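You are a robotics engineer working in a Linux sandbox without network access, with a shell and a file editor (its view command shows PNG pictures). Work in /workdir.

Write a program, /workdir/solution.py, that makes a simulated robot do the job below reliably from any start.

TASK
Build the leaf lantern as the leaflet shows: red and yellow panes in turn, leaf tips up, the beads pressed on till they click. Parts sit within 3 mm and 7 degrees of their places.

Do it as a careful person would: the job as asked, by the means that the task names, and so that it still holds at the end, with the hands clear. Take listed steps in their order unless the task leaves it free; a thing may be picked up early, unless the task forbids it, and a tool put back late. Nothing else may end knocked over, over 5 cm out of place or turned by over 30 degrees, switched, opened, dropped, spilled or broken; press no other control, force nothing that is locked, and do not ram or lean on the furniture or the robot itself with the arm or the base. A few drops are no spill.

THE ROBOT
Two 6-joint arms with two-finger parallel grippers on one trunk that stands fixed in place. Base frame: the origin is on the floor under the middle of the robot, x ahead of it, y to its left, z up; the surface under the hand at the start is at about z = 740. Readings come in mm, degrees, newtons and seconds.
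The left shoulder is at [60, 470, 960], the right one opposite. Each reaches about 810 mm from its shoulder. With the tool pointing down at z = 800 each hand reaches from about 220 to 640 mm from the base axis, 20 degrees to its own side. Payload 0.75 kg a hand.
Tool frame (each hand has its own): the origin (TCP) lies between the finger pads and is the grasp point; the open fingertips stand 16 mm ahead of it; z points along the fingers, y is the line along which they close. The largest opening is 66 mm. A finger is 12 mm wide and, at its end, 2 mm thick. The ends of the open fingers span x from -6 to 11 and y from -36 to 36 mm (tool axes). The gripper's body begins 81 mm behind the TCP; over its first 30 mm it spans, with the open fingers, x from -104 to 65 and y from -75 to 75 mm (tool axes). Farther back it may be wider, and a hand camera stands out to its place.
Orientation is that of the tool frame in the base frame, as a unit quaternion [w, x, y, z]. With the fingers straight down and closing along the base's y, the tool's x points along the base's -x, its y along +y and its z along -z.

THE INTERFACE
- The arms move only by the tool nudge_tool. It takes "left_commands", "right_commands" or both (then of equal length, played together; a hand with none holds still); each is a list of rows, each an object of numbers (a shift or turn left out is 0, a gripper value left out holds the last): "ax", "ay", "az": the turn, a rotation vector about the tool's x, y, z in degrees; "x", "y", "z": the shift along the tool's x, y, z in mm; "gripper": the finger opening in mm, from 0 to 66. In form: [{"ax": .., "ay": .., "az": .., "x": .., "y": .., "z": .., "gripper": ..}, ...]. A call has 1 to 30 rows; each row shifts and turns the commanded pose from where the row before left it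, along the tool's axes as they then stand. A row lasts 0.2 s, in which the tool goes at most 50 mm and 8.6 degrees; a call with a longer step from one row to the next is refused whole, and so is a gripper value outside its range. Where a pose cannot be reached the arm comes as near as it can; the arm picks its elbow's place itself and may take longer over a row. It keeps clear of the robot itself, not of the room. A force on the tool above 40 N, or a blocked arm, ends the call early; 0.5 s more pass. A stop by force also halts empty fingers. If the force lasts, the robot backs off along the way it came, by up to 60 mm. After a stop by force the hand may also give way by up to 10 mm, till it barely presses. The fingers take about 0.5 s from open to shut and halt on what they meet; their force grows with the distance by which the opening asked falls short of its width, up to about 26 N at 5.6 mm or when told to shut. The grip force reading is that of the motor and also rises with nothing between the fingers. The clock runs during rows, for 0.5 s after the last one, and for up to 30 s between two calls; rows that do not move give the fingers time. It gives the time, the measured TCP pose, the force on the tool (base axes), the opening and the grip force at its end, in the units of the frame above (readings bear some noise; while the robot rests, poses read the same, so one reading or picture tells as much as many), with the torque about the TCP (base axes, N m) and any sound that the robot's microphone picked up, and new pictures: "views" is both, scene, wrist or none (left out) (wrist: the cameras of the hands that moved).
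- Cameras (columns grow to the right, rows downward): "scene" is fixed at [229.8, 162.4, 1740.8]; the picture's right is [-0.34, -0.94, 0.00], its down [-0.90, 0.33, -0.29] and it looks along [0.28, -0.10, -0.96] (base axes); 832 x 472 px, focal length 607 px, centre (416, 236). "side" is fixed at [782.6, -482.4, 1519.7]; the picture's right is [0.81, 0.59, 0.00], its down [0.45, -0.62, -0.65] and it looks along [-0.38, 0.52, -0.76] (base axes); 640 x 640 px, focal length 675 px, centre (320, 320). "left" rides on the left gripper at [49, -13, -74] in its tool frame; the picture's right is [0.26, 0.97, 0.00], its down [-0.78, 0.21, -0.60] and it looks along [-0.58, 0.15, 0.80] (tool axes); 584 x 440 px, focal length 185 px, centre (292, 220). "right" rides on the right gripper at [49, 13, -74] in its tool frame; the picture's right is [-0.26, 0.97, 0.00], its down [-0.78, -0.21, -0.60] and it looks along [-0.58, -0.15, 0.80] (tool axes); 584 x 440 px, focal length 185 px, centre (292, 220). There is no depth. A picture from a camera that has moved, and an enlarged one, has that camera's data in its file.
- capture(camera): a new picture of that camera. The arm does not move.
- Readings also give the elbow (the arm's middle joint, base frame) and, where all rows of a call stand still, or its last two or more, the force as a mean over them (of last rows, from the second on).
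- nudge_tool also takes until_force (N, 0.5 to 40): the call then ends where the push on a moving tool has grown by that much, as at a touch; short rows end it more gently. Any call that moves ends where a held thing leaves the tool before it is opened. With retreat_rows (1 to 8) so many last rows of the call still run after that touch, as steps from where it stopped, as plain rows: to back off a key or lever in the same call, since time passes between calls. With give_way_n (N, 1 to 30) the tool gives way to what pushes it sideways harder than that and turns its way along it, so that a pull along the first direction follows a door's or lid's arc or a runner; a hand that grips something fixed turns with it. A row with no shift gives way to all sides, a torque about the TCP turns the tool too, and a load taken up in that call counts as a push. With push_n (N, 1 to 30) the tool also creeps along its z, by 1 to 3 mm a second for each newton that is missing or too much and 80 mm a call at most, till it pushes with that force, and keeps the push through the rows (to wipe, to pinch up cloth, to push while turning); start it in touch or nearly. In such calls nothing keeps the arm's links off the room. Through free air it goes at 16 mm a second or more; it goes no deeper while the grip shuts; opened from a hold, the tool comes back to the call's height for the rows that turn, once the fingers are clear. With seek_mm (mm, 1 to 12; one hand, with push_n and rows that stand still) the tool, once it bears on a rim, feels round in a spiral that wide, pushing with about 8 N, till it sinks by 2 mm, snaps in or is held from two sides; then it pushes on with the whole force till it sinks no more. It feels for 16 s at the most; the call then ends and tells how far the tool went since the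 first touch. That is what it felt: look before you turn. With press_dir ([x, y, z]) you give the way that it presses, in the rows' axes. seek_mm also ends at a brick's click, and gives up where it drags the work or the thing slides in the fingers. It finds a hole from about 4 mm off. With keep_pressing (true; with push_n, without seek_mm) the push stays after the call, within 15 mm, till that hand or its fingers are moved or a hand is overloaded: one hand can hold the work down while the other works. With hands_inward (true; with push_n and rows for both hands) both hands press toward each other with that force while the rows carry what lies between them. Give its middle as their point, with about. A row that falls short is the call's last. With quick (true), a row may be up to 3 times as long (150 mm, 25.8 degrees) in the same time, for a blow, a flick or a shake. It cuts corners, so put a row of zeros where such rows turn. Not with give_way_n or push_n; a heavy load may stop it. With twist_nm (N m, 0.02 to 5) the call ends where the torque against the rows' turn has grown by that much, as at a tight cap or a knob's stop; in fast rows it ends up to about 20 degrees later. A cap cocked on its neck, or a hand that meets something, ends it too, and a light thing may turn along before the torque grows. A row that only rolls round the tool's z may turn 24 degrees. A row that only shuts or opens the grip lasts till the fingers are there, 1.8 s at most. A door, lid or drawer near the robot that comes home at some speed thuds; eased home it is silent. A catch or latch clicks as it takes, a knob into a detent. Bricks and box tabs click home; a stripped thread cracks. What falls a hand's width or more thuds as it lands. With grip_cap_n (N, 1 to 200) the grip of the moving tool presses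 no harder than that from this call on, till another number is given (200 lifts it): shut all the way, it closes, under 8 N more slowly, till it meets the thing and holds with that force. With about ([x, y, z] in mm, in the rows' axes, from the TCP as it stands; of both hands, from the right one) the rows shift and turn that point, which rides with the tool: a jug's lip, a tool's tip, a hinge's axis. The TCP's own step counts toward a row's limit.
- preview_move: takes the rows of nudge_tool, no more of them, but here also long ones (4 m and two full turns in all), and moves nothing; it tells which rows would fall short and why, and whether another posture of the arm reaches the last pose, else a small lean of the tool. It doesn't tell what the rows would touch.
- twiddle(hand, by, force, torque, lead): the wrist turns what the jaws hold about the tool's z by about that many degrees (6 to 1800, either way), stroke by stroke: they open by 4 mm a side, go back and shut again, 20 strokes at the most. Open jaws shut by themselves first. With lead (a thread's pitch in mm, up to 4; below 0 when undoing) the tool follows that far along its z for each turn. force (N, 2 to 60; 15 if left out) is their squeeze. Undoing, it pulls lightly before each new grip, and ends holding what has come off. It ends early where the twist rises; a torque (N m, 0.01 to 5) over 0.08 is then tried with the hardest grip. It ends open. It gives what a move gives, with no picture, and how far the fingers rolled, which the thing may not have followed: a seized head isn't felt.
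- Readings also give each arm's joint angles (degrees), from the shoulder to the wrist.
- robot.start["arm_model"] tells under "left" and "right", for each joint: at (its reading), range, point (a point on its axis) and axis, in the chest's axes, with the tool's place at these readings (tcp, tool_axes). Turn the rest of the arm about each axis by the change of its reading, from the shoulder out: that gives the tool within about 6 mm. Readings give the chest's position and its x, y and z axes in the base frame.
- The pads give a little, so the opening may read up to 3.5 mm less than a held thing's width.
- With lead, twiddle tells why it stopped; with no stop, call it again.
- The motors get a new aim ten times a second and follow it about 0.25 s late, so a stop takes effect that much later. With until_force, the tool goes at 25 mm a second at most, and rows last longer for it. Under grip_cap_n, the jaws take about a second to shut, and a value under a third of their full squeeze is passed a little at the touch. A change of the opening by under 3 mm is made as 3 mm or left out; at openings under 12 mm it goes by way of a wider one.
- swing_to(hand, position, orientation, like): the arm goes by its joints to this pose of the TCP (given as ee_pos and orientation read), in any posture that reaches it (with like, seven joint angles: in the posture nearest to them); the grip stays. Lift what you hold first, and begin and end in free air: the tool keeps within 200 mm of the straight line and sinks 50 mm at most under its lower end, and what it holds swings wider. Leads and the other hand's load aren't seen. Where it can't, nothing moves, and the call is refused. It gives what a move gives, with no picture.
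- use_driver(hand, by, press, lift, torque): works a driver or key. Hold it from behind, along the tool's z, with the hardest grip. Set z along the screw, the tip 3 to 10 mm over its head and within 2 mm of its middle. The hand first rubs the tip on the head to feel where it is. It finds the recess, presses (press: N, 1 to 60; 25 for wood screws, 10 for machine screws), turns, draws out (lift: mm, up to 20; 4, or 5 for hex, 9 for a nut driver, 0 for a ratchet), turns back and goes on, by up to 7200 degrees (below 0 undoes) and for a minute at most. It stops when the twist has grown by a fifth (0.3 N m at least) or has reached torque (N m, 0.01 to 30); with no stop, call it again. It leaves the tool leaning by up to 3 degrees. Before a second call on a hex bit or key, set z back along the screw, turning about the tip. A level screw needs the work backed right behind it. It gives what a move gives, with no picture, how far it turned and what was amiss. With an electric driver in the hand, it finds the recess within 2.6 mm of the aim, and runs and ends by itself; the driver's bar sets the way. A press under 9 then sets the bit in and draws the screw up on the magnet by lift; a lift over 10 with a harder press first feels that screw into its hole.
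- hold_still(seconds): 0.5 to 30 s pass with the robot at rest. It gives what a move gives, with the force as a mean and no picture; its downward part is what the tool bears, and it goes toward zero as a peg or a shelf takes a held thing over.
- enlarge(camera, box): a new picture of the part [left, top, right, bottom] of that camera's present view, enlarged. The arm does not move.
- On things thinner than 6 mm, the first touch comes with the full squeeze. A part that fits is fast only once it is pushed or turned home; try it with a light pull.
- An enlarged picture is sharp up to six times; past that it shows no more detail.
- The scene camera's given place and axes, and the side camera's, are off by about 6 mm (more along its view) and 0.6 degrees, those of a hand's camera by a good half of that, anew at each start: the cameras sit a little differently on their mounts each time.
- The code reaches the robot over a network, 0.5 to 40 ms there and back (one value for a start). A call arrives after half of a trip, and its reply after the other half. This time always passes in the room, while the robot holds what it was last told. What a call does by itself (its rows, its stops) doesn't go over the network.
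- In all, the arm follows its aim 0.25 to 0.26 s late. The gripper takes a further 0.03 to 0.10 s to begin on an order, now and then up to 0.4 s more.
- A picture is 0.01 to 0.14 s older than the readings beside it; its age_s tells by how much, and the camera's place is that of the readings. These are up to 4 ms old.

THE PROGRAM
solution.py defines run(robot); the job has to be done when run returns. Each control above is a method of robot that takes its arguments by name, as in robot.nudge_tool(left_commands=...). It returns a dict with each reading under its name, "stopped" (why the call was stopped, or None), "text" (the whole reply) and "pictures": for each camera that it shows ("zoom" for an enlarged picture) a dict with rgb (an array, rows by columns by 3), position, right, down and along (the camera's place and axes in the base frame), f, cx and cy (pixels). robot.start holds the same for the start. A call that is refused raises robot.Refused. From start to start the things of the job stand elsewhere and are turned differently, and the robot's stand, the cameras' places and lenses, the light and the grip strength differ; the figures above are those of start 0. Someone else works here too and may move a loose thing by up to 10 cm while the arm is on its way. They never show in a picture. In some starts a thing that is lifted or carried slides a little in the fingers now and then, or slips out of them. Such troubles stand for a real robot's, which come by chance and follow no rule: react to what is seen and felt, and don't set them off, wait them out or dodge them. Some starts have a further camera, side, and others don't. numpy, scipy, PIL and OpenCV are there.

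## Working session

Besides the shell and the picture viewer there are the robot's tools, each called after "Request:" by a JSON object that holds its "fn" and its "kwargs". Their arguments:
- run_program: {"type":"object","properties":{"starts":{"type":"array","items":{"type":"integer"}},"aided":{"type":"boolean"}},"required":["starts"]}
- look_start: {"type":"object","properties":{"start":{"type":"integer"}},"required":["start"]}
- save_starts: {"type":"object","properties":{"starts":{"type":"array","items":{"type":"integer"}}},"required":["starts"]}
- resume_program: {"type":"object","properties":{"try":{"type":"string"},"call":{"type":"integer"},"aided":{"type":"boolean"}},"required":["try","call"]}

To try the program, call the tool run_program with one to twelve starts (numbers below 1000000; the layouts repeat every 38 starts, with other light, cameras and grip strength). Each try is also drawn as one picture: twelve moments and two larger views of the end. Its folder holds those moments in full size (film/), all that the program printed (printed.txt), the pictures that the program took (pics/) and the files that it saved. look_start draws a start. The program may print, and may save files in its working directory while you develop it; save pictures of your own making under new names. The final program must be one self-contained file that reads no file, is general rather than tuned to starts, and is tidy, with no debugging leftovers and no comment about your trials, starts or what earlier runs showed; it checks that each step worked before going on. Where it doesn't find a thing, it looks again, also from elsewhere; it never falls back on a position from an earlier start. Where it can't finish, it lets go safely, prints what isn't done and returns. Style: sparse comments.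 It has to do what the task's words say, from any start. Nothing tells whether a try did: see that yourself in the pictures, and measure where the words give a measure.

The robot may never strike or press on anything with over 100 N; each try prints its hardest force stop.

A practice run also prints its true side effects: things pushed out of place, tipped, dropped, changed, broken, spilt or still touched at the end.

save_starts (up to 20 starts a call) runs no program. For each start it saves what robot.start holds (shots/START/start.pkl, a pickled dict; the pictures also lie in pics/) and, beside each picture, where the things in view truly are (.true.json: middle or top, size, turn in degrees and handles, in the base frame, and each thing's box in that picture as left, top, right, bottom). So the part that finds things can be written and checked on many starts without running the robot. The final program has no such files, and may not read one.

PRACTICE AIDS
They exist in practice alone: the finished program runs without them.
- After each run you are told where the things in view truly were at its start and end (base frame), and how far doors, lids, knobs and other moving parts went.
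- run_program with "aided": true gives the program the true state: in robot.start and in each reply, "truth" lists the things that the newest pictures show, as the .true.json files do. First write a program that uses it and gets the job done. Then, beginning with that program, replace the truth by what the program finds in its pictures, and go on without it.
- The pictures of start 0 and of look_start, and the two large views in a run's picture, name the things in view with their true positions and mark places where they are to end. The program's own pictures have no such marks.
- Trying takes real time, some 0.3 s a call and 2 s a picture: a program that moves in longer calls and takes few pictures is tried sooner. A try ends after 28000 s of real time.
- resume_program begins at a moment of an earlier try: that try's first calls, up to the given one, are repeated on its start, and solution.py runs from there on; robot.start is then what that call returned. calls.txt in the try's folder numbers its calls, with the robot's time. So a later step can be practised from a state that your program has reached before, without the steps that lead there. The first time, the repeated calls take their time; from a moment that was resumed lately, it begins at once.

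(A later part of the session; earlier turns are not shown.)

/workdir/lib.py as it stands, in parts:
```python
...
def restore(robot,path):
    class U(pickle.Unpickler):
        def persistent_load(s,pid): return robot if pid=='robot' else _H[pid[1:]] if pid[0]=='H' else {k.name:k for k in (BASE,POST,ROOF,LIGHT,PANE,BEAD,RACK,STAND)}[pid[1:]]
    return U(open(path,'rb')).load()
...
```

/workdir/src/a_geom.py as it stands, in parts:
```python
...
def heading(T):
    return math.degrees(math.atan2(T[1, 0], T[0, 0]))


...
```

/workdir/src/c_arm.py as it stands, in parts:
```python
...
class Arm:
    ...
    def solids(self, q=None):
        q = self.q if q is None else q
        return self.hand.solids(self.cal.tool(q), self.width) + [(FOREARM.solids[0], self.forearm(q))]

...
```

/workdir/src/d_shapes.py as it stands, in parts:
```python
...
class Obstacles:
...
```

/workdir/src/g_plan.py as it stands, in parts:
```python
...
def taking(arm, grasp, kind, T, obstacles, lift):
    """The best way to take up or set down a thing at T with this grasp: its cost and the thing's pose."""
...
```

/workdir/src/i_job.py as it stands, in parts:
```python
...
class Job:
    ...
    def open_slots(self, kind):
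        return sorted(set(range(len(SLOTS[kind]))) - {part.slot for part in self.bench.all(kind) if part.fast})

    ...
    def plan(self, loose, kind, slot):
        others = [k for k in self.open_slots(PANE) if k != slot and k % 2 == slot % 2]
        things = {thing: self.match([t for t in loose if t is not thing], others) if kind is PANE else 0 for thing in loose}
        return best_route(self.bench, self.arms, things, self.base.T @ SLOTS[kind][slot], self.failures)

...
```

```bash
cd /workdir; sed -n 70,330p src/i_job.py
```

```text
    def travel(self, arm, T, opening=None, parking=False):
        if not (parking or arm.other.parked or arm.other.thing):
            self.park(arm.other)
        obstacles, width = self.obstacles(arm), arm.width if opening is None else opening
        A, B = way_out(arm, arm.pose, obstacles, arm.width, width), way_out(arm, T, obstacles, width, arm.width)
        path = way_between(arm, A, B, obstacles, (arm.width, width))
        arm.parked = False
        if np.abs(gap(arm.pose, A)).max() > 1:
            self.line(arm, A)
        self.moved(arm, arm.follow(path, grip=opening, pause=1))
        if B is not T:
            self.line(arm, T, pause=1)

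    def park(self, arm):
        sign = 1 if arm.side == "left" else -1
        T = pointing((280, sign * 440, 270), -sign * 20)
        if self.bench:
            self.travel(arm, T, None if arm.thing else 66, parking=True)
        else:
            arm.follow(arm.curved(arm.q, arm.reachable(T)))
        arm.parked = True

    def go_see(self, pts, distances, dislike, busy=()):
        """Bring a free hand to where its camera shows these points, and tell which; None if none gets there."""
        free = [arm for arm in self.arms if not arm.thing]
        busy = list(busy) + [s for arm in self.arms if arm.thing for s in arm.solids()]
        found = vantage(free, Obstacles(self.bench.fixed + self.bench.solids() + busy), pts, distances, dislike)
        if found:
            self.travel(*found, 66)
            return found[0]

    # ------------------------------------------------------------ finding things

    def look(self, arm, *closer):
        """A picture, and enlarged ones of these sets of points."""
        view = arm.capture()
        return [view] + [zoom for pts in closer if (zoom := arm.enlarge(view, pts))]

    def survey(self):
        """Calibrate both arms on the mat's grid, and find the kit."""
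        views = []
        for arm in self.arms:
            arm.rest()
        for arm, sign in zip(self.arms, (1, -1)):
            self.park(arm.other)
            if arm.other.locks:
                arm.cal.x[12:18] = arm.other.cal.x[12:18]
            for x, y, z, yaw, tilt in FIRST_LOOKS:
                arm.follow(arm.curved(arm.q, arm.reachable(pointing((x, sign * y, z), sign * yaw, tilt))), pause=1)
                views.append(arm.capture())
            arm.parked = False
            if arm.locks < 3:
                raise Trouble("the mat's grid was not found")
        views = [v for v in views if v.locked]
        for attempt in range(4):
            self.bench = Bench(views, self.arms[0].trunk())
            self.bench.fixed.append((Solid(block((0, 900), (-900, 900), (0, 135))), np.eye(4)))
            views += self.sweep(self.bench.spread((0.04, 0.25, 0.5, 0.75, 0.92) if attempt else (0.04, 0.85)), views)
            self.bench = Bench(views, self.arms[0].trunk())
            missing = [kind.name for kind in self.find_missing(views) if kind is not BEAD]
            if not missing:
                self.bench.add_holders()
                return
        raise Trouble("not all of the kit was found: " + ", ".join(missing))

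    def sweep(self, points, before):
        """A picture of each of these places, from a new side."""
        views = []
        for point in points:
            seen = [unit(w.T[:3, 3] - point) for w in before + views if w.shows(w.project(point))]
            if arm := self.go_see(point + ring(9), FAR, unlike(seen, 65)):
                views += self.look(arm)
        return views

    def find_missing(self, views):
        """Look in the views for what the kit lacks, and tell which kinds it still lacks."""
        bench, lacking = self.bench, []
        for kind, count, colour in KIT:
            wanted = count - len(bench.all(kind, colour))
            if wanted and len(bench.find(views, kind, wanted, colour)) < wanted:
                lacking.append(kind)
        for base in bench.all(BASE):
            if self.base not in (None, base):
                self.put_lantern(like(BASE, base.T, self.base.T))
                bench.things[bench.things.index(base)] = self.base
            self.base = self.base or base
        return lacking

    def search(self, kind, near=None):
        """Look for missing things of a kind: first round where one was, then all over the bench."""
        for arm in self.arms:
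            if arm.thing and not arm.parked:
                self.park(arm)
        rounds = [self.bench.spread(shares) for shares in ((0.04, 0.25), (0.5, 0.75, 0.92), (0, 0.2, 0.4), (0.6, 0.8, 1))]
        if near is not None:
            rounds.insert(0, (*near[:2], 20) + ring(35, 0, 3))
        views = []
        for points in rounds:
            views += self.sweep(points, views)
            lacking = self.find_missing(views)
            P('  search', kind.name, [k.name for k in lacking]); TR(self.arms[0].robot)  # dev
            if kind not in lacking:
                break
        SHOW('search', views, self.bench.all(kind)[-1:] or [self.base], [])  # dev

    def examine(self, bead):
        """See from close by how a bead lies."""
        views, sights, share = [], [], 0
        for n in range(4):
            arm = self.go_see(bead.middle + ring(6), NEAR, unlike(sights, 48))
            if not arm:
                break
            views.append(self.look(arm, bead.middle + block((-17, 17), (-17, 17), (-14, 14)))[-1])
            sights.append(unit(views[-1].T[:3, 3] - bead.middle))
            if n:
                share, clarity = self.bench.pose_bead(bead, views)
                P('  examine', bead.middle, round(lean(bead.T)), round(share, 2), round(clarity, 2))  # dev
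                SHOW('examine', views, [bead], self.bench.solids(bead))  # dev
                if share < 0.3 or clarity > 0.15:
                    break
        if share < 0.3:
            raise Lost(bead, "is not where it was")
        bead.sure = True

    def locate(self, arm, thing):
        """Look again at a thing that is about to be taken."""
        views, before = self.look(arm, corners([thing])), thing.T
        tilt, yaw = {PANE: (1.5, 1), POST: (0.7, 0.1)}.get(thing.kind, (0.7, 4))
        if arm.other.thing is thing:
            found = self.bench.refit(thing, views, (2, 2, 2), (2, 2, 2), arm.other.solids())
        else:
            found = self.bench.refit(thing, views, (1.2, 1.2, 0.2), (tilt, tilt, yaw))
            if found.share < (0.4 if thing.kind in (PANE, BEAD) else 0.6):
                wide = self.bench.refit(thing, views, (7, 7, 0.2), (tilt, tilt, 3 * yaw))
                found = wide if wide.share > found.share + 0.1 else found
        P('  locate', thing.kind.name, gap(before, found.T) / DEG, round(found.share, 2), found.count, views[0].locked)  # dev
        SHOW('locate', views, [Thing(thing.kind, found.T)], self.bench.solids(thing))  # dev
        if found.count > 20 and found.share < 0.28:
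            raise Trouble("the offered part was not seen") if arm.other.thing is thing else Lost(thing, "is not where it was")
        thing.T = found.T
        if apart(thing.kind, before, found.T) > 9:
            raise Trouble("the %s has moved" % thing.kind.name)

    def feel_hold(self, arm, views):
        """Measure how the thing lies in the fingers."""
        thing, tool = arm.thing, arm.pose
        thing.T, pad = tool @ arm.hold, tool @ shift(2, 0, 8)
        blockers = self.bench.solids(thing)
        fall = np.r_[EZ - tool[2, 1] * tool[:3, 1], 0, 0, 0]
        found = fit([thing], views, blockers, pad, doubt((1.2, 0.5, 1.2), (0.7, 2, 1), tool))
        wide = fit([thing], views, blockers, pad, doubt((2.5, 0.5, 2.5), (1, 10, 2), tool) + 20 * np.outer(fall, fall))
        if wide.share > max(found.share + 0.06, 0.4) and wide.count > found.count / 2:
            found = wide
        P('  hold', thing.kind.name, gap(inv(tool) @ pad, inv(tool) @ found.T) / DEG, round(found.share, 2), round(wide.share, 2), found.count, len(views))  # dev
        thing.T = found.T @ inv(pad) @ thing.T
        SHOW('hold', views, [thing], blockers)  # dev
        arm.hold = inv(tool) @ thing.T

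    def lantern(self):
        return [t for t in self.bench.things if t is not self.base and t.slot is not None] + [self.base]

    def put_lantern(self, T):
        move = T @ inv(self.base.T)
        for part in self.lantern():
            part.T = T if part is self.base else move @ part.T

    def feel_lantern(self, views):
        """Measure where the base and the parts on it are."""
        parts, before = self.lantern(), self.base.T
        blockers = self.bench.solids(*parts)
        found = fit(parts, views, blockers, before, doubt((0.6, 0.6, 0.15), (0.03, 0.03, 0.5)))
        if found.share < 0.5:
            wide = fit(parts, views, blockers, before, doubt((6, 6, 0.15), (0.03, 0.03, 5)))
            found = wide if wide.share > found.share + 0.1 else found
        P('  lantern', gap(before, found.T) / DEG, round(found.share, 2), found.count, views[0].locked)  # dev
        if found.count > 40:
            if found.share < 0.2:
                SHOW('nolantern', views, parts, blockers)  # dev
                raise Lost(self.base, "is not where it was")
            self.put_lantern(upright((*found.T[:2, 3], before[2, 3]), heading(found.T)))
        SHOW('lantern', views, parts, blockers)  # dev

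    def watch(self, arm, pts, but=None):
        """A close picture of these points at the lantern, its camera's place set right by the lantern itself."""
        view = self.look(arm, pts)[-1]
        view.mask(arm.other.solids())
        parts = [part for part in self.lantern() if part is not but]
        found = fit(parts, [view], self.bench.solids(*parts), self.base.T, doubt((2.5, 2.5, 1.5), (0.05, 0.05, 0.5)))
        P('  watch', gap(self.base.T, found.T) / DEG, round(found.share, 2), found.count)  # dev
        view.T = self.base.T @ inv(found.T) @ view.T
        return [view] if found.share > 0.3 else []

    # ------------------------------------------------------------ handling

    def take(self, thing, arm, grasp, pose):
        thing.T = like(thing.kind, thing.T, pose)
        giver = arm.other if arm.other.thing is thing else None
        self.travel(arm, thing.T @ grasp.pose @ shift(z=-STAND_OFF), grasp.opening)
        self.locate(arm, thing)
        self.line(arm, thing.T @ grasp.pose @ shift(z=-20), step=12)
        self.settle(arm, thing.T @ grasp.pose @ shift(z=-20), tol=(1.2, 2, 1.5))
        self.locate(arm, thing)
        self.line(arm, thing.T @ grasp.pose, step=8)
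        off = self.settle(arm, thing.T @ grasp.pose, tol=(0.8, 1, 1))
        seen = gap(inv(grasp.pose), inv(arm.pose) @ thing.T)
        width = arm.grip(0)
        P('  grip', arm.side, width, round(off, 2), seen / DEG)  # dev
        if not grasp.width - min(4, grasp.width * 0.7) < width < grasp.width + 2:
            self.let_go(arm, grasp)
            thing.sure = thing.kind is not BEAD
            raise Trouble("the fingers missed the " + thing.kind.name)
        arm.thing, arm.grasp, arm.held_width = thing, grasp, width
        arm.hold = turn(EY, seen[4] / RAD) @ inv(grasp.pose)
        at = apply(inv(thing.T), apply(arm.pose, (2, 0, 8)))
        arm.hold = shift(*((2, 0, 8) - apply(arm.hold, at)) * (1, 0, 1)) @ arm.hold
        if giver:
            self.let_go(giver, giver.grasp)
            self.park(giver)
        else:
            self.draw(arm, raised(arm.pose, HANDLING[thing.kind].lift + thing.sunk))
        self.feel_hold(arm, self.look(arm, corners([thing])))

    def draw(self, arm, T):
        """Rise to T by short stages, so that a thing which binds in its seat takes nothing along."""
        start, stalls = arm.pose, 0
        while (left := T[2, 3] - arm.pose[2, 3]) > 3:
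            self.line(arm, raised(T, min(7 + 3 * stalls - left, 3 + 2 * stalls)), step=8, free=False)
            stalls += T[2, 3] - arm.pose[2, 3] > left - 1
            P('  draw', gap(T, arm.pose) / DEG, stalls)  # dev
            if stalls > 2:
                self.line(arm, start, step=8, free=False)
                self.let_go(arm, arm.grasp)
                raise Trouble("a part binds in its seat")
        arm.thing.sunk = 0.0

    def let_go(self, arm, grasp):
        arm.thing = None
        arm.send([arm.q + arm.bands.lead(arm.q, 0)], pause=3, grip=grasp.opening)
        arm.line(arm.pose @ shift(z=-STAND_OFF), step=12, pause=1)

    def offer(self, thing, arm, grasp, tool):
        self.travel(arm, tool)
        self.feel_hold(arm, self.look(arm, corners([thing])))

    def rest(self, thing, arm, grasp, pose):
        self.travel(arm, raised(pose, 15) @ inv(arm.hold))
        self.feel_hold(arm, self.look(arm, corners([thing])))
        self.settle(arm, raised(pose, 6) @ inv(arm.hold), tol=(3, 2, 1.5))
        self.line(arm, raised(pose, -0.7) @ inv(arm.hold), step=4, free=False)
        thing.T = shift(*thing.middle[:2] - apply(pose, thing.kind.middle)[:2]) @ pose
        thing.sure = thing.kind is not BEAD
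        self.let_go(arm, grasp)

    def post_watcher(self, arm, pose):
        """Bring the free hand to watch a fitting that the holding hand's camera can't judge."""
        tools = [raised(pose, h) @ inv(arm.hold) @ shift(z=-back) for h in (0, 45, 90) for back in (0, STAND_OFF)]
        busy = [s for T in tools if (q := arm.reachable(T, 3, 2)) is not None for s in arm.solids(q)]
        if arm.thing.kind is ROOF:
            return self.go_see(apply(pose, ring(75, -25)), (190, 230, 280), unlike([], 25), busy)
        if arm.thing.kind is PANE and arm.grasp.width < PANE_WIDE / 2:
            return self.go_see(apply(pose, block((0,), (-15, 15), (112, 130, 150))), FAR, face_on(pose[:3, 0]), busy)
```

```bash
cd /workdir; cat lib.py; cat src/h_moves.py; ls runs/026_start38/ | tr '\n' ' '; echo; tail -20 runs/026_start38/log.txt | cut -c1-200
```

```text
import glob as _g, pickle, time, sys
for _f in sorted(_g.glob('/workdir/src/[a-y]_*.py')): exec(compile(open(_f).read(),_f,'exec'))
np.set_printoptions(precision=2, suppress=True, linewidth=190)
import json
from PIL import Image
def loadpic(path):
    d=json.load(open(path[:-4]+'.json')); d['rgb']=np.array(Image.open(path).convert('RGB')); return d

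import os
TIMES={}
class Counted:
    """dev wrapper: counts calls, keeps last truth"""
    def __init__(s,robot,n=0):
        s._r=robot; s.n=n; s.start=robot.start; s.Refused=robot.Refused; s.truth={}
    def __getattr__(s,k):
        f=getattr(s._r,k)
        def g(**kw):
            s.n+=1
            t=time.time(); r=f(**kw); x=TIMES.setdefault(k[:3],[0,0]); x[0]+=1; x[1]+=time.time()-t
            if isinstance(r,dict) and r.get('truth'): s.last_truth=r['truth']
            return r
        return g
_out=None
def P(*a):
    global _out
    if _out is None: _out=open('log.txt','w')
    print(*a,file=_out,flush=True)
DEG=np.r_[1,1,1,RAD,RAD,RAD]
import io
class _Pk(pickle.Pickler):
    def persistent_id(s,o):
        if isinstance(o,Counted): return 'robot'
        if isinstance(o,Kind): return 'K'+o.name
        if isinstance(o,Hand): return 'H'+('left' if o.body[-1].middle[1]<0 else 'right')
    def reducer_override(s,o):
        if isinstance(o,type) and o.__name__ in globals() and globals()[o.__name__] is o: return _cls,(o.__name__,)
        return NotImplemented
def _cls(n): return globals()[n]
_n=[0]
def SHOW(name,views,things,blockers):
    v=views[-1]; _n[0]+=1; os.makedirs('show',exist_ok=True); fn='show/%03d_%s_%s'%(_n[0],name,things[-1].kind.name[:4])
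    cv2.imwrite(fn+'.jpg',overlay(v,things,blockers)[...,::-1],[1,92]); print('    #%d'%_n[0],file=_out)
    if KEEP: pickle.dump(([dict(rgb=cv2.imencode('.png',w.rgb)[1],**{k:x for k,x in w.__dict__.items() if k not in('rgb','smooth')}) for w in views],[(t.kind.name,t.T) for t in things],[(s.points,T) for s,T in blockers]),open(fn+'.pkl','wb'))
KEEP=True
MOVES=[]
def loadshow(fn):
    V,TH,BL=pickle.load(open(fn,'rb')); out=[]
    for d in V:
        v=View.__new__(View); v.__dict__.update(d); v.rgb=cv2.imdecode(d['rgb'],1); v.smooth=cv2.GaussianBlur(v.rgb,(0,0),0.7); out.append(v)
    K={k.name:k for k in (BASE,POST,ROOF,LIGHT,PANE,BEAD)}
    return out,[Thing(K[n],T) for n,T in TH],[(Solid(p),T) for p,T in BL]
def ODD(r):
    o=[l for l in r['text'].split('\n') if l.strip() and not l.startswith(('t:','left_','right_','chest','left joints','right joints','truth'))]
    if o or r['stopped']: P('  !!',r['stopped'],' | '.join(o)[:300])
def checkpoint(robot,state,name=''):
    with open('ck_%04d.pkl'%robot.n,'wb') as f: _Pk(f).dump(state)
    pickle.dump(MOVES,open('moves.pkl','wb')); P('checkpoint',robot.n,name,'cpu',round(time.process_time()),{k:(v[0],round(v[1]/v[0],2)) for k,v in TIMES.items()})
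def restore(robot,path):
    class U(pickle.Unpickler):
        def persistent_load(s,pid): return robot if pid=='robot' else _H[pid[1:]] if pid[0]=='H' else {k.name:k for k in (BASE,POST,ROOF,LIGHT,PANE,BEAD,RACK,STAND)}[pid[1:]]
    return U(open(path,'rb')).load()
def box(c,s): return np.array(list(itertools.product(*[(c[i]-s[i],c[i]+s[i]) for i in range(3)])))
def aim(a,eye,target,prefer=None):
    """dev: tool pose whose camera at eye looks roughly at target"""
    best=None
    z0=unit(np.array(target,float)-eye)
    for dx in (0,-15,15,-30,30):
      for roll in range(0,360,10):
        x=unit(np.cross(z0,EZ) if abs(z0[2])<0.95 else np.cross(z0,EX)); C=frame(np.c_[x,np.cross(z0,x),z0],eye)@turn(EZ,roll)@turn(EX,dx)
        T=C@inv(a.cal.lens()); q=a.reachable(T)
        if q is None: continue
        low=apply(T,np.r_[box((0,0,-40),(15,45,56)),box((-20,0,-110),(85,75,30))])[:,2].min()
        c=abs(dx)*0.02+abs(q[3])+abs(q[5])*0.5+max(0,30-low)*0.2+(prefer(T) if prefer else 0)
        if best is None or c<best[0]: best=c,T,low
    return best[1]
def loadviews(run):
    out=[]
    for d in pickle.load(open(run+'/views.pkl','rb')):
        v=View.__new__(View); v.__dict__.update(d); out.append(v)
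        if not hasattr(v,'smooth'):
            v.free=True; v.smooth=cv2.GaussianBlur(v.rgb,(0,0),0.7); v.balance(np.array([0,0,4.6])); v.mask(_H[v.side].seen_solids(v.tool,v.width))
    return out
def rectify(v,T,xr,yr,S,grid=None,gamma=1.0):
    """dev: picture of the plane z=0 of frame T; x to the right, y up"""
    a,b=np.meshgrid(np.arange(xr[0],xr[1],1/S),np.arange(yr[1],yr[0],-1/S))
    px=v.project(apply(T,np.stack([a,b,0*a],-1))).astype(np.float32)
    im=cv2.remap((255*(v.rgb/255.)**gamma).astype(np.uint8),px[...,0],px[...,1],cv2.INTER_CUBIC)
    if grid:
        o=im.copy()
        for k in np.arange(math.ceil(xr[0]/grid)*grid,xr[1],grid):
            u=int(round((k-xr[0])*S)); cv2.line(o,(u,0),(u,9999),(0,255,255) if k else (255,0,0),1); cv2.putText(im,'%g'%k,(u,12),0,0.38,(255,0,255)); cv2.putText(o,'%g'%k,(u,12),0,0.38,(255,0,255))
        for k in np.arange(math.ceil(yr[0]/grid)*grid,yr[1],grid):
            u=int(round((yr[1]-k)*S)); cv2.line(o,(0,u),(9999,u),(0,255,255) if k else (255,0,0),1); cv2.putText(im,'%g'%k,(0,u),0,0.38,(255,0,255)); cv2.putText(o,'%g'%k,(0,u),0,0.38,(255,0,255))
        im=cv2.addWeighted(im,0.55,o,0.45,0)
    return im
def side_of(v,T):
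    """dev: frame whose xy plane holds T's z axis (as y) and faces the camera"""
    eye=apply(inv(T),v.T[:3,3]); n=unit(np.array([eye[0],eye[1],0])); return T@frame(np.c_[np.cross(EZ,n),EZ,n])
def odd(a): return [l for l in a.heard.split('\n') if not l.startswith(('t:','left_','right_','chest','left joints','right joints')) and 'chest axes' not in l]
_H={k:Hand(k) for k in ('left','right')}
def overlay(v,things,blockers=(),S=1,crop=None):
    """dev: outline points drawn on the picture"""
    im=cv2.resize(v.rgb,None,fx=S,fy=S,interpolation=cv2.INTER_CUBIC)
    at,n,c=outline(v,things,list(blockers)); px=(v.project(at)+0.5)*S-0.5
    for p in px: cv2.circle(im,tuple((p*16).astype(int).tolist()),12,(0,255,255),-1,cv2.LINE_AA,4)
    if crop is not None and len(px):
        lo=np.maximum(px.min(0)-crop,0).astype(int); hi=(px.max(0)+crop).astype(int); im=im[lo[1]:hi[1],lo[0]:hi[0]]
    return np.ascontiguousarray(im)
_TB={}
def TR(robot,tag=''):
    """dev: true state of the parts in the lantern, relative to the base"""
    t=getattr(robot,'__dict__',{}).get('last_truth') or []
    for x in t:
        if x['name']=='lantern base': _TB['b']=x
    if 'b' not in _TB: return
    b=_TB['b']; c=np.array(b['centre']); out=['base %d,%d/%d/%d'%(*c[:2],b['yaw'],b['tilt'])]
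    for x in t:
        d=np.array(x['centre'])-c; r=np.hypot(*d[:2]); a=math.degrees(math.atan2(d[1],d[0]))
        if r<90 and x is not b and 'light' not in x['name']:
            out.append('%s@%d r%d z%d t%d'%(x['name'].split()[-1][:2],round(a)%360,round(r),x['foot_top_z'][0]-749,x['tilt']))
    P('   T',tag,' | '.join(sorted(out)))


# ---------------------------------------------------------------- moving about

SIGHTS = [(0, 0), (0, 30), (0, 55), (25, 0), (20, 40), (35, 35)]


def room(arm, T, obstacles, opening, enough=ROOMY + 1):
    least = obstacles.room(arm.hand.cloud(opening), T, enough)
    return obstacles.room(arm.thing.kind.cloud, T @ arm.hold, least) if arm.thing else least


def inward(arm, T):
    return unit((apply(arm.cal.stand(), arm.chain.shoulder) - T[:3, 3]) * (1, 1, 0))


def way_out(arm, T, obstacles, opening, later):
    """A pose that a straight line from T reaches, with room all round for the fingers to go to the later opening."""
    def roomy(pose):
        return room(arm, pose, obstacles, (opening, later)) >= ROOMY

    if roomy(T):
        return T
    start = room(arm, T, obstacles, opening)
    ways = [EZ, -T[:3, 2]] + [unit(EZ + k * inward(arm, T)) for k in (0.4, 1, 2.5)]
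    for slack in (0, 3):
        for way in ways:
            for far in range(6, 220, 6):
                end = shift(*way * far) @ T
                if room(arm, end, obstacles, opening) < min(start, 4) - 0.5 - slack or arm.reachable(end, 9, 7) is None:
                    break
                if roomy(end):
                    return end
    raise Trouble("the %s hand has no free way" % arm.side)


def way_between(arm, A, B, obstacles, openings):
    """Joint angles from one roomy pose to another, over what lies between."""
    def aside(T, up, back):
        for pull in range(0, 240, 30):
            q = arm.reachable(shift(*up * EZ + pull * inward(arm, T)) @ T @ shift(z=-back))
            if q is not None:
                return [q]
        return []

    a, b = arm.reachable(A, 3, 2), arm.reachable(B, 3, 2)
    if a is not None and b is not None:
        for up, back in ((0, 0), (35, 0), (70, 0), (0, 70), (110, 0), (60, 90), (170, 0), (0, 150), (240, 0)):
            for first, last in ((0, 0),) if up + back == 0 else ((0, 1), (1, 0), (1, 1)):
                stations = [a] + aside(A, up, back) * first + aside(B, up, back) * last + [b]
                checks = (q for p, r in zip(stations, stations[1:])
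                          for q in np.linspace(p, r, 2 + int(np.abs(r - p) @ (40, 40, 25, 15, 18, 8))))
                if all(room(arm, arm.cal.tool(q), obstacles, openings) > ROOMY - 3 for q in checks):
                    return [q for p, r in zip(stations, stations[1:]) for q in arm.curved(p, r)]
    raise Trouble("the %s hand finds no way there" % arm.side)


def vantage(arms, obstacles, pts, distances, dislike):
    """An arm and a pose that show these points; dislike gives a cost for each direction from them to the eye."""
    found, point = [], pts.mean(0)
    for arm, yaw, (tilt, ahead), far in itertools.product(arms, range(0, 360, 20), SIGHTS, distances):
        T = pointing(point, yaw, tilt) @ shift(far * math.sin(ahead * RAD), 0, -far * math.cos(ahead * RAD))
        q = arm.reachable(T, 25, 20) if wrist_within(arm, T) else None
        if q is not None:
            eye = (T @ arm.cal.lens())[:3, 3]
            found.append((strain(q) + tilt / 60 + far / 80 + 0.5 * arm.parked + dislike(unit(eye - point)), arm, T, q, eye))
    solids = [(solid, inv(back)) for solid, back in obstacles.solids if solid.distance(apply(back, [point]))[0] > 0]
    best = None
    for cost, arm, T, q, eye in sorted(found, key=lambda f: f[0]):
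        if best is not None and cost > best[0]:
            break
        cost += 6 * hidden(eye, pts, solids, 0).mean()
        if best is None or cost < best[0]:
            if room(arm, T, obstacles, 66) >= ROOMY and obstacles.room(FOREARM.cloud, arm.forearm(q), 11) > 10:
                best = cost, arm, T
    return best and best[1:]


def unlike(sights, elevation=55):
    """A dislike of views like earlier ones, and of those much steeper or flatter than this."""
    def cost(sight):
        alike = max([soft(sight @ other, 0.4, 1) for other in sights], default=0)
        return 4 * alike + abs(math.degrees(math.asin(sight[2])) - elevation) / 25
    return cost
calls.txt ck_0039.pkl ck_0074.pkl ck_0112.pkl ck_0146.pkl ck_0190.pkl ck_0229.pkl ck_0269.pkl ck_0302.pkl ck_0375.pkl ck_0423.pkl ck_0463.pkl ck_0509.pkl ck_0573.pkl ck_0575.pkl film film.png log.txt moves.pkl pics printed.txt show solution.py 
    #129
   T  base 532,90/-90/0 | pa@1 r53 z29 t0 | pa@180 r54 z29 t0 | pa@240 r53 z29 t0 | pa@300 r53 z29 t0 | pa@61 r54 z122 t0 | po@150 r62 z16 t0 | po@210 r62 z16 t0 | po@270 r62 z16 t0 | po@30 r61 z16 t0
  hover [-0.46 -0.69 93.1  -0.13  0.3  -0.24] 1.83
  probe [-1.02  0.49 81.36 -0.04  0.22 -0.23] [ 2.2 -1.3  1.5]
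  lantern [-0.07  0.04  0.07  0.   -0.01  0.02] 0.64 767 True
    #130
  watch [ 0.27  0.13  0.26  0.   -0.    0.05] 0.56 430
  hold pane [ 0.12  0.11  0.27 -0.02  0.07 -0.19] 0.64 0.64 310 3
    #131
   T  base 532,90/-90/0 | pa@1 r53 z29 t0 | pa@180 r54 z29 t0 | pa@240 r53 z29 t0 | pa@300 r53 z29 t0 | pa@61 r54 z110 t0 | po@150 r62 z16 t0 | po@210 r62 z16 t0 | po@270 r62 z16 t0 | po@30 r61 z16 t0
  seen [-0.81  0.   81.36 -0.08  0.24 -0.01]
  home [-0.64  0.63 21.84  0.01  0.24 -0.05] [ 1.9 -0.8  1.1] 24
  watch [ 0.37  0.77 -0.55  0.02  0.01  0.05] 0.43 411
  check [-0.99 -0.68  1.03 -1.21  0.76  0.19] 0.82 0.84 96
   T  base 532,90/-90/0 | pa@1 r53 z29 t0 | pa@180 r54 z29 t0 | pa@240 r53 z29 t0 | pa@300 r53 z29 t0 | pa@61 r54 z29 t0 | po@150 r62 z16 t0 | po@210 r62 z16 t0 | po@270 r62 z16 t0 | po@31 r62 z16 t0 
    #132
checkpoint 573 pane 0 cpu 90 {'swi': (2, 0.72), 'nud': (343, 2.8), 'cap': (122, 0.95), 'enl': (106, 0.88)}
Stopped: the hands have no way to fit a pane.
   T end base 532,90/-90/0 | pa@1 r53 z29 t0 | pa@180 r54 z29 t0 | pa@240 r53 z29 t0 | pa@300 r53 z29 t0 | pa@61 r54 z29 t0 | po@150 r62 z16 t0 | po@210 r62 z16 t0 | po@270 r62 z16 t0 | po@31 r62 z16 
checkpoint 575 end cpu 92 {'swi': (2, 0.72), 'nud': (345, 2.81), 'cap': (122, 0.95), 'enl': (106, 0.88)}
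```

```bash
cd /workdir; cat > t26.py <<'EOF'
from lib import *
for run,ck in (('026_start38','0573'),('026_start40',None)):
    import glob
    f=sorted(glob.glob('runs/%s/ck_*.pkl'%run))
    job=restore(None,f[-2])
    print(run,f[-2],job.colours)
    panes=job.bench.all(PANE)
    for p in panes:
        print(p.colour,p.slot,(p.origin[:3,3]),[round(job.costs.get((p,k),-1),1) for k in range(6)])
    slot=job.open_slots(PANE)[0]
    loose=job.loose(PANE,slot)
    print(slot,[ (t.T[:3,3],heading(t.T)) for t in loose])
    t=loose[0]
    for slack in (0,1,2,3):
        obs=Obstacles(job.bench.fixed+job.bench.solids(t))
        for arm in job.arms:
            for g in HANDLING[PANE].grasps:
                g=g._replace(slack=slack)
                r=taking(arm,g,PANE,t.T,obs,HANDLING[PANE].lift+t.sunk)
                if r: print(' take',slack,arm.side,g.name,round(r[0],1))
    print(job.plan(loose,PANE,slot))
EOF
python3 t26.py
```

```text
026_start38 runs/026_start38/ck_0573.pkl ['red', 'yellow', 'red', 'yellow', 'red', 'yellow']
red 0 [500.14 -44.64   0.03] [np.float64(10.5), np.float64(7.8), np.float64(6.1), np.float64(6.1), np.float64(5.7), np.float64(11.6)]
red 2 [ 500.13 -129.77    0.02] [np.float64(10.6), np.float64(7.8), np.float64(6.1), np.float64(6.3), np.float64(5.7), np.float64(11.7)]
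red 4 [ 500.22 -214.94    0.02] [np.float64(10.5), np.float64(7.8), np.float64(6.1), np.float64(6.8), np.float64(5.8), np.float64(11.7)]
yellow None [605.61 -44.71   0.02] [80, 80, 80, 80, 80, 80]
yellow 5 [ 605.39 -214.95    0.03] [np.float64(12.8), np.float64(7.7), np.float64(6.1), np.float64(6.5), np.float64(5.7), np.float64(11.6)]
yellow 3 [ 605.14 -129.77    0.03] [np.float64(20.5), np.float64(14.9), np.float64(6.5), np.float64(6.1), np.float64(7.0), np.float64(14.1)]
1 [(array([605.61, -44.71,   0.02]), 179.0214817039001)]
 take 3 right ((0, 0, 77), 0, 42) 1.9
None
026_start40 runs/026_start40/ck_0548.pkl ['yellow', 'red', 'yellow', 'red', 'yellow', 'red']
red 5 [450.     5.33   0.03] [np.float64(2.7), np.float64(3.1), np.float64(3.0), np.float64(2.8), np.float64(4.0), np.float64(3.4)]
red 1 [450.   -79.74   0.03] [np.float64(10.9), np.float64(5.6), np.float64(5.6), np.float64(6.0), np.float64(5.6), np.float64(5.5)]
red 3 [ 449.84 -165.01    0.03] [np.float64(10.9), np.float64(11.0), np.float64(6.6), np.float64(6.3), np.float64(6.2), np.float64(10.8)]
yellow None [555.09   5.24   0.02] [80, 80, 80, 80, 80, 80]
yellow 2 [555.12 -79.9    0.03] [np.float64(10.7), np.float64(10.8), np.float64(6.4), np.float64(5.8), np.float64(6.0), np.float64(10.7)]
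yellow 4 [ 555.25 -165.08    0.04] [np.float64(10.8), np.float64(10.9), np.float64(6.5), np.float64(6.0), np.float64(6.1), np.float64(10.7)]
0 [(array([555.09,   5.24,   0.02]), 0.008402626273631794)]
None
```

```bash
cd /workdir; for r in 025_start38 025_start48 026_start44 025_start40; do echo == $r; grep -E '^(pane) ' runs/$r/log.txt | cut -c1-250; done; cat src/d_shapes.py
```

```text
== 025_start38
pane 5 from [ 605.41 -214.9     0.03] 97.7 [('take', 'r', ((0, -16, 40), 90, 42), 0), ('offer', 'r', ((0, -16, 40), 90, 42), 0), ('take', 'l', ((0, -14, 74), 90, 52), 0), ('fit', 'l', ((0, -14, 74), 90, 52), 0)]
pane 5 from [ 603.42 -217.26   16.51] 10.2 [('offer', 'r', ((0, -16, 40), 90, 42), 1), ('take', 'l', ((0, -14, 74), 90, 52), 0), ('fit', 'l', ((0, -14, 74), 90, 52), 0)]
pane 5 from [332.81  -5.74 195.85] 4.5 [('fit', 'l', ((0, -14, 74), 90, 52), 1)]
pane 4 from [ 500.17 -214.9     0.03] 22.3 [('take', 'r', ((0, -14, 74), 90, 42), 0), ('fit', 'r', ((0, -14, 74), 90, 42), 0)]
pane 4 from [ 501.56 -215.29   20.16] 4.2 [('fit', 'r', ((0, -14, 74), 90, 42), 1)]
pane 3 from [ 606.88 -129.91    0.01] 86.1 [('take', 'r', ((0, 0, 77), 0, 42), 0), ('fit', 'r', ((0, 0, 77), 0, 42), 0)]
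pane 3 from [ 604.19 -129.14   19.52] 5.4 [('fit', 'r', ((0, 0, 77), 0, 42), 1)]
pane 2 from [ 500.04 -129.77    0.03] 16.7 [('take', 'r', ((0, 0, 76), 90, 52), 0), ('fit', 'r', ((0, 0, 76), 90, 52), 0)]
pane 2 from [ 501.14 -131.67   19.56] 4.4 [('fit', 'r', ((0, 0, 76), 90, 52), 1)]
pane 0 from [500.12 -44.67   0.02] 10.6 [('take', 'r', ((0, -16, 40), 90, 62), 0), ('offer', 'r', ((0, -16, 40), 90, 62), 0), ('take', 'l', ((0, 0, 76), 90, 30), 0), ('fit', 'l', ((0, 0, 76), 90, 30), 0)]
pane 0 from [500.6  -45.14  18.45] 8.5 [('offer', 'r', ((0, -16, 40), 90, 62), 1), ('take', 'l', ((0, 0, 76), 90, 30), 0), ('fit', 'l', ((0, 0, 76), 90, 30), 0)]
pane 0 from [322.81 -20.58 200.27] 2.0 [('fit', 'l', ((0, 0, 76), 90, 30), 1)]
pane 1 from [605.4  -44.71   0.02] 39.7 [('take', 'r', ((0, 0, 77), 0, 42), 2), ('offer', 'r', ((0, 0, 77), 0, 42), 2), ('take', 'l', ((0, 0, 22), 0, 62), 2), ('offer', 'l', ((0, 0, 22), 0, 62), 2), ('take', 'r', ((0, 0, 77), 0, 30), 2), ('offer', 'r
pane 1 from [603.69 -43.76  19.84] 29.8 [('offer', 'r', ((0, 0, 77), 0, 42), 1), ('take', 'l', ((0, 0, 22), 0, 62), 0), ('offer', 'l', ((0, 0, 22), 0, 62), 0), ('take', 'r', ((0, 0, 77), 0, 30), 0), ('offer', 'r', ((0, 0, 77), 0, 30), 0), ('take', 'l
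pane 1 from [402.39   5.26 163.27] 23.1 [('offer', 'l', ((0, 0, 22), 0, 62), 1), ('take', 'r', ((0, 0, 77), 0, 30), 0), ('offer', 'r', ((0, 0, 77), 0, 30), 0), ('take', 'l', ((0, 0, 22), 0, 90), 0), ('offer', 'l', ((0, 0, 22), 0, 90), 0), ('take', 'r
pane 1 from [321.54  19.05 228.25] 17.1 [('offer', 'r', ((0, 0, 77), 0, 30), 1), ('take', 'l', ((0, 0, 22), 0, 90), 0), ('offer', 'l', ((0, 0, 22), 0, 90), 0), ('take', 'r', ((0, -14, 74), 90, 62), 0), ('fit', 'r', ((0, -14, 74), 90, 62), 0)]
pane 1 from [404.01  20.02 172.89] 11.4 [('offer', 'l', ((0, 0, 22), 0, 90), 1), ('take', 'r', ((0, -14, 74), 90, 62), 0), ('fit', 'r', ((0, -14, 74), 90, 62), 0)]
pane 1 from [391.43   9.77 230.5 ] 5.7 [('fit', 'r', ((0, -14, 74), 90, 62), 1)]
== 025_start48
pane 4 from [ 554.93 -165.04    0.04] 92.2 [('take', 'r', ((0, 0, 76), 90, 52), 0), ('fit', 'r', ((0, 0, 76), 90, 52), 0)]
pane 4 from [ 554.25 -170.4    10.09] 4.4 [('fit', 'r', ((0, 0, 76), 90, 52), 1)]
pane 5 from [450.01   5.41   0.02] 14.5 [('take', 'l', ((0, 0, 76), 90, 15), 0), ('fit', 'l', ((0, 0, 76), 90, 15), 0)]
pane 5 from [450.     6.12  19.38] 1.6 [('fit', 'l', ((0, 0, 76), 90, 15), 1)]
pane 3 from [ 449.88 -165.      0.03] 11.4 [('take', 'r', ((0, 0, 77), 0, 42), 0), ('fit', 'r', ((0, 0, 77), 0, 42), 0)]
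pane 3 from [ 448.81 -164.98   19.66] 5.1 [('fit', 'r', ((0, 0, 77), 0, 42), 1)]
pane 1 from [450.02 -79.77   0.03] 5.1 [('take', 'l', ((0, 0, 76), 90, 42), 0), ('fit', 'l', ((0, 0, 76), 90, 42), 0)]
pane 1 from [450.79 -80.38  18.4 ] 3.0 [('fit', 'l', ((0, 0, 76), 90, 42), 1)]
pane 2 from [555.17 -79.92   0.03] 86.3 [('take', 'r', ((0, 0, 76), 90, 52), 0), ('fit', 'r', ((0, 0, 76), 90, 52), 0)]
pane 2 from [554.77 -82.78  22.67] 4.4 [('fit', 'r', ((0, 0, 76), 90, 52), 1)]
pane 0 from [554.88   5.13   0.03] 28.6 [('take', 'r', ((0, -14, 74), 90, 62), 2), ('offer', 'r', ((0, -14, 74), 90, 62), 2), ('take', 'l', ((0, -16, 40), 90, 52), 2), ('offer', 'l', ((0, -16, 40), 90, 52), 2), ('take', 'r', ((0, -16, 20), 90, 72), 2
pane 0 from [554.4    2.98  16.85] 18.4 [('offer', 'r', ((0, -14, 74), 90, 62), 1), ('take', 'l', ((0, -16, 40), 90, 52), 0), ('offer', 'l', ((0, -16, 40), 90, 52), 0), ('take', 'r', ((0, -16, 20), 90, 72), 0), ('offer', 'r', ((0, -16, 20), 90, 72), 
pane 0 from [400.59  -5.85 167.81] 12.6 [('offer', 'l', ((0, -16, 40), 90, 52), 1), ('take', 'r', ((0, -16, 20), 90, 72), 0), ('offer', 'r', ((0, -16, 20), 90, 72), 0), ('take', 'l', ((0, 0, 76), 90, 15), 0), ('fit', 'l', ((0, 0, 76), 90, 15), 0)]
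pane 0 from [402.7   -7.81 203.22] 6.4 [('offer', 'r', ((0, -16, 20), 90, 72), 1), ('take', 'l', ((0, 0, 76), 90, 15), 0), ('fit', 'l', ((0, 0, 76), 90, 15), 0)]
pane 0 from [326.59 -11.99 220.5 ] 1.3 [('fit', 'l', ((0, 0, 76), 90, 15), 1)]
== 026_start44
pane 4 from [ 555.56 -165.15    0.03] 31.3 [('take', 'r', ((0, 0, 76), 90, 52), 0), ('fit', 'r', ((0, 0, 76), 90, 52), 0)]
pane 4 from [ 553.09 -167.43   19.89] 4.2 [('fit', 'r', ((0, 0, 76), 90, 52), 1)]
pane 5 from [450.04   5.35   0.03] 14.3 [('take', 'l', ((0, 0, 76), 90, 15), 0), ('fit', 'l', ((0, 0, 76), 90, 15), 0)]
pane 5 from [451.02   3.84  19.27] 1.4 [('fit', 'l', ((0, 0, 76), 90, 15), 1)]
pane 3 from [ 449.88 -165.05    0.03] 11.4 [('take', 'r', ((0, 0, 77), 0, 42), 0), ('fit', 'r', ((0, 0, 77), 0, 42), 0)]
pane 3 from [ 448.16 -164.87   18.58] 4.9 [('fit', 'r', ((0, 0, 77), 0, 42), 1)]
pane 1 from [449.92 -79.81   0.03] 5.0 [('take', 'l', ((0, 0, 76), 90, 42), 0), ('fit', 'l', ((0, 0, 76), 90, 42), 0)]
pane 1 from [450.03 -79.72  20.54] 3.3 [('fit', 'l', ((0, 0, 76), 90, 42), 1)]
pane 1 from [449.69 -81.37   0.02] 4.7 [('take', 'l', ((0, 0, 76), 90, 42), 0), ('fit', 'l', ((0, 0, 76), 90, 42), 0)]
pane 1 from [450.19 -80.21  18.31] 3.7 [('fit', 'l', ((0, 0, 76), 90, 42), 1)]
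pane 0 from [555.48 -79.71   0.02] 25.5 [('take', 'r', ((0, -16, 40), 90, 62), 0), ('offer', 'r', ((0, -16, 40), 90, 62), 0), ('take', 'l', ((0, 0, 76), 90, 30), 0), ('fit', 'l', ((0, 0, 76), 90, 30), 0)]
pane 0 from [552.45 -80.23  22.79] 9.0 [('offer', 'r', ((0, -16, 40), 90, 62), 1), ('take', 'l', ((0, 0, 76), 90, 30), 0), ('fit', 'l', ((0, 0, 76), 90, 30), 0)]
pane 0 from [322.07 -19.19 198.15] 2.5 [('fit', 'l', ((0, 0, 76), 90, 30), 1)]
pane 2 from [555.27   5.12   0.02] 14.6 [('take', 'r', ((0, -14, 74), 90, 52), 2), ('fit', 'r', ((0, -14, 74), 90, 52), 2)]
pane 2 from [552.47   3.64  18.9 ] 4.4 [('fit', 'r', ((0, -14, 74), 90, 52), 1)]
== 025_start40


# ---------------------------------------------------------------- shapes

def block(xs, ys, zs):
    return np.array(list(itertools.product(xs, ys, zs)), float)


def lathe(profile, n=20, phase=0.0):
    return np.concatenate([ring(r, z, n, phase) for r, z in profile])


def stack(outline, *levels):
    return np.concatenate([np.c_[outline[:, :2], np.full(len(outline), z)] for z in levels])


def triangle(side, corner, z=0.0):
    """A triangle with cut corners, one of them toward +x; the arguments are distances from its middle."""
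    half = (2 * side - corner) / math.sqrt(3)
    return np.concatenate([apply(turn(EZ, a), [[corner, -half, z], [corner, half, z]]) for a in (0, 120, 240)])


def hexagon(flat, corner, z=0.0):
    """A hexagon with blunt corners toward multiples of 60 degrees."""
    half = 2 * flat - math.sqrt(3) * corner
    return np.concatenate([apply(turn(EZ, a), [[corner, -half, z], [corner, half, z]]) for a in range(0, 360, 60)])


class Solid:
    """A convex body. Its colour is one name, or a pair for its level faces and its sides."""

    def __init__(self, pts, colour=None):
        hull = ConvexHull(pts)
        first, face = np.unique(np.round(hull.equations, 3) + 0.0, axis=0, return_index=True, return_inverse=True)[1:]
        self.planes, self.points, face = hull.equations[first], pts[hull.vertices], face.ravel()
        self.middle = (self.points.min(0) + self.points.max(0)) / 2
        self.radius = np.linalg.norm(self.points - self.middle, axis=1).max()
        level, side = colour if isinstance(colour, tuple) else (colour, colour)
        self.colours = [level if abs(n) > 0.99 else side for n in self.planes[:, 2]]
        self.edges = [(*pts[np.delete(hull.simplices[i], k)], face[i], face[j])
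                      for i, around in enumerate(hull.neighbors) for k, j in enumerate(around) if face[i] != face[j]]
        self.facets = pts[hull.simplices]

    def distance(self, pts):
        return (self.planes[:, :3] @ pts.T + self.planes[:, 3:]).max(0)

    def hides(self, eye, pts, grow):
        """Which points the body, grown by so much, hides from eye."""
        rate = (pts - eye) @ self.planes[:, :3].T
        at = (grow - self.planes[:, :3] @ eye - self.planes[:, 3]) / np.where(np.abs(rate) < 1e-9, 1e-9, rate)
        return np.maximum(np.where(rate < 0, at, 0).max(1), 0) < np.minimum(np.where(rate < 0, 1, at).min(1), 1)

    def skin(self, pitch):
        """Points all over its surface."""
        pts = [self.points]
        for a, b, c in self.facets:
            n = int(max(np.linalg.norm(d) for d in (a - b, b - c, c - a)) / pitch * 1.5) + 1
            i, j = np.nonzero(np.add.outer(np.arange(n + 1), np.arange(n + 1)) <= n)
            pts.append(a + np.outer(i / n, b - a) + np.outer(j / n, c - a))
        pts = np.concatenate(pts)
        free, tree, kept = np.ones(len(pts), bool), cKDTree(pts), []
        for i in np.argsort(-(np.abs(pts @ self.planes[:, :3].T + self.planes[:, 3]) < 0.01).sum(1), kind="stable"):
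            if free[i]:
                kept.append(i)
                free[tree.query_ball_point(pts[i], pitch * 0.8)] = False
        return pts[kept]


class Cloud:
    """Surface points, each with the clearance that it needs beyond the margin asked for."""

    def __init__(self, pts, need=0.0):
        self.pts, self.need, self.tree = pts, need, cKDTree(pts)


class Obstacles:
    def __init__(self, solids):
        self.solids = [(solid, inv(T)) for solid, T in solids]
        self.centres = np.array([apply(T, solid.middle) for solid, T in solids])
        self.radii = np.array([solid.radius for solid, _ in solids])

    def room(self, cloud, T, enough=30.0):
        least, gaps = enough, cloud.tree.query(apply(inv(T), self.centres))[0] - self.radii
        for i in np.argsort(gaps):
            if gaps[i] - 4 > least or least < -3:
                break
            solid, back = self.solids[i]
            least = min(least, (solid.distance(apply(back @ T, cloud.pts)) - cloud.need).min())
        return least


class Kind:
    """A kind of thing: convex bodies, and samples along the outlines of its patches of colour.

    Faces that are seen at a slant whose sine is under gloss mirror their surroundings.
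    """

    def __init__(self, name, solids, marks=(), pitch=3.0, skip=None, gloss=0.0, least=1):
        self.name, self.solids, self.gloss = name, solids, gloss
        self.points = np.concatenate([s.points for s in solids])
        self.middle = (self.points.min(0) + self.points.max(0)) / 2
        self.radius = np.linalg.norm(self.points - self.middle, axis=1).max()
        self.cloud = Cloud(np.concatenate([s.skin(8) for s in solids]))
        rows = []

        def add(a, b, inward, face, beyond, colour, pitch):
            n = max(int(np.linalg.norm(b - a) / pitch) + 1, least)
            for at in a + np.outer((np.arange(n) + 0.5) / n, b - a):
                if not (skip and skip(at)):
                    rows.append((at, unit(b - a), inward, face, beyond, colour))

        for s in solids:
            for a, b, f, g in s.edges:
                face, other = s.planes[f, :3], s.planes[g, :3]
                if s.colours[f]:
                    inward = unit(face * (face @ other) - other)
                    add(a, b, inward, face, other * (s.colours[f] == s.colours[g]), s.colours[f], pitch)
        for loop, face, colour in marks:
            for a, b in zip(loop, np.roll(loop, 1, 0)):
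                out = unit(np.cross(b - a, face))
                add(a, b, out * np.sign(out @ (a - loop.mean(0))), face, np.zeros(3), colour, pitch * 0.7)
        if rows:
            self.at, self.along, self.inward, self.face, self.beyond, self.colour = map(np.array, zip(*rows))


PIN_RING, BASE_TOP, RECESS = 62.0, 29.0, 4.0
TENON, POST_TOP, PIN_TOP, ROOF_THICK = 12.0, 102.0, 117.0, 6.0
PANE_WIDE, PANE_HIGH, BEAD_HIGH, TABLE = 54.0, 88.0, 15.8, -9.0
SPOKES = [turn(EZ, 60 * k) @ shift(PIN_RING) for k in range(6)]


def in_groove(p):
    radius, off = np.hypot(p[0], p[1]), wrap(math.degrees(math.atan2(p[1], p[0])) - 60, 120)
    return radius > 7 and abs(off) < 22 or radius < 7 and abs(p[2] - TENON) < 0.1


BASE = Kind("base", [Solid(stack(hexagon(71.0, 80.6), 0, BASE_TOP), ("wood", None))],
            [(apply(S @ turn(EZ, 180), triangle(4.15, 6.7, BASE_TOP)), EZ, "wood") for S in SPOKES], 6,
            skip=lambda p: p[2] < 1 or np.hypot(p[0], p[1]) > 79.5)
ROOF = Kind("roof", [Solid(stack(hexagon(67.4, 76.8), 0, ROOF_THICK), ("wood", None)),
                     Solid(lathe([(11, 6), (11, 21)]), "brown"),
                     Solid(lathe([(11, 21), (13, 24), (13, 29), (11, 31)]), "brown")],
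            [(apply(S, ring(2.9, z, 8)), n, "wood") for S in SPOKES for z, n in ((0, -EZ), (ROOF_THICK, EZ))], 6,
            skip=lambda p: np.hypot(p[0], p[1]) > 75.5 or abs(p[2] - 21) < 0.1)
LIGHT = Kind("tea light", [Solid(lathe([(19, 0), (19, 17)], 24), ("white", None)),
                           Solid(lathe([(3, 17), (5, 25), (0.8, 38)], 8))])
POST = Kind("post", [Solid(lathe([(9.24, TENON), (9.24, POST_TOP)], 6, 30), "brown"),
                     Solid(np.r_[triangle(2.8, 4.55), stack(triangle(4.0, 6.5), 2.5, TENON)], "brown"),
                     Solid(lathe([(2.5, POST_TOP), (2.5, PIN_TOP - 4), (0.8, PIN_TOP)], 12), "wood")],
            [(apply(turn(EZ, a), [(3.6, -1.85, POST_TOP), (9, -1.85, POST_TOP), (9, 1.85, POST_TOP), (3.6, 1.85, POST_TOP)]),
              EZ, "brown") for a in (60, 180, 300)], skip=in_groove)
PANE = Kind("pane", [Solid(np.r_[block((-0.8, 0.8), (-25.5, 25.5), (0,)),
                                 block((-1.5, 1.5), (-27, 27), (2.5, PANE_HIGH))], "black")],
            [(np.array([[x, -20, 7], [x, 20, 7], [x, 20, 81], [x, -20, 81]]), EX * np.sign(x), "black") for x in (-1.5, 1.5)],
            4, gloss=0.35, least=5)
BEAD = Kind("bead", [Solid(lathe([(6, 0), (7.85, 3), (7.85, 12), (5.45, BEAD_HIGH)], 16), ("any", "rust"))], pitch=2.0)
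RACK = Kind("rack", [Solid(block((-28, 28), (-17, 17), (0, 13)))])
STAND = Kind("stand", [Solid(block((-7, 7), (-21, 21), (0, 13)))])
FOREARM = Kind("forearm", [Solid(lathe([(50, -45), (50, 320)], 8))])
TRUNK = [Solid(block((-200, x), (-650, 650), (600, z))) for x, z in ((185, 795), (140, 848))] + [
    Solid(lathe([(75, 800), (75, 1050)], 8) + (60, y, 0)) for y in (-470, 470)]


class Thing:
    """A thing in its pose T. Once fitted it has a slot, and it is fast unless it has yet to click.

    sunk is how deep it sticks in the lantern short of a slot; sure is whether it is known which way up it is.
    """

    def __init__(self, kind, T, colour=None):
        self.kind, self.T, self.origin, self.colour = kind, T, T, colour
        self.slot, self.fast, self.sunk, self.sure = None, True, 0.0, kind is not BEAD

    @property
    def middle(self):
        return apply(self.T, self.kind.middle)

    @property
    def solids(self):
        return [(solid, self.T) for solid in self.kind.solids]


def jaw(*sections):
    return np.concatenate([block((x0, x1), (y0, y1), (z,)) for x0, x1, y0, y1, z in sections])


class Hand:
    """The gripper's bodies in the tool's frame."""

    TIP, WAIST, HEEL = (-2.7, 7, 0, 2, 16), (-21, 18.5, 1, 21, -32), (-29, 29, 2, 27, -46)
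    FINGER = Solid(jaw(TIP, HEEL, (-24, 24, 2, 27, -72)))
    FINGER_SEEN = [Solid(jaw(TIP, WAIST)), Solid(jaw(WAIST, HEEL, (-29, 29, 2, 27, -56), (-22, 22, 2, 27, -72)))]
    FINGER_SKIN = FINGER.skin(5)

    def __init__(self, side):
        y = -14 if side == "left" else 14
        self.body = [Solid(b) for b in (
            block((-23, 23), (-76, 76), (-100, -72)), block((-38, 30), (-28, 28), (-135, -78)),
            np.array([(x, w, z) for w in (-24, 24) for x, z in ((-36, -112), (-62, -106), (-98, -90), (-108, -94),
                                                                (-119, -122), (-80, -141), (-36, -134))], float),
            lathe([(42, -135), (45, -225)], 8),
            np.r_[block((22,), (y - 4, y + 4), (-86, -78)), block((44, 64), (y - 12, y + 12), (-91, -72)), [[57, y, -68]]])]
        self.body_skin, self.clouds = np.concatenate([s.skin(11) for s in self.body]), {}

    @staticmethod
    def sides(opening):
        return [frame(np.diag([1.0, s, 1]), (0, s * opening / 2, 0)) for s in (-1, 1)]

    def cloud(self, openings):
        """The hand's skin at one opening, or at all between two."""
        least, most = key = round(np.min(openings)), round(np.max(openings))
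        if key not in self.clouds:
            sides = [S for opening in np.linspace(least, most, math.ceil((most - least) / 25) + 1) for S in self.sides(opening)]
            pts = np.concatenate([apply(S, self.FINGER_SKIN) for S in sides] + [self.body_skin])
            self.clouds[key] = Cloud(pts, np.clip(-pts[:, 2] / 20, 0, 4))
        return self.clouds[key]

    def solids(self, T, opening):
        return [(self.FINGER, T @ S) for S in self.sides(opening)] + [(s, T) for s in self.body]

    def seen_solids(self, T, opening):
        return [(s, T @ S) for S in self.sides(opening) for s in self.FINGER_SEEN] + [(self.body[0], T)]
```

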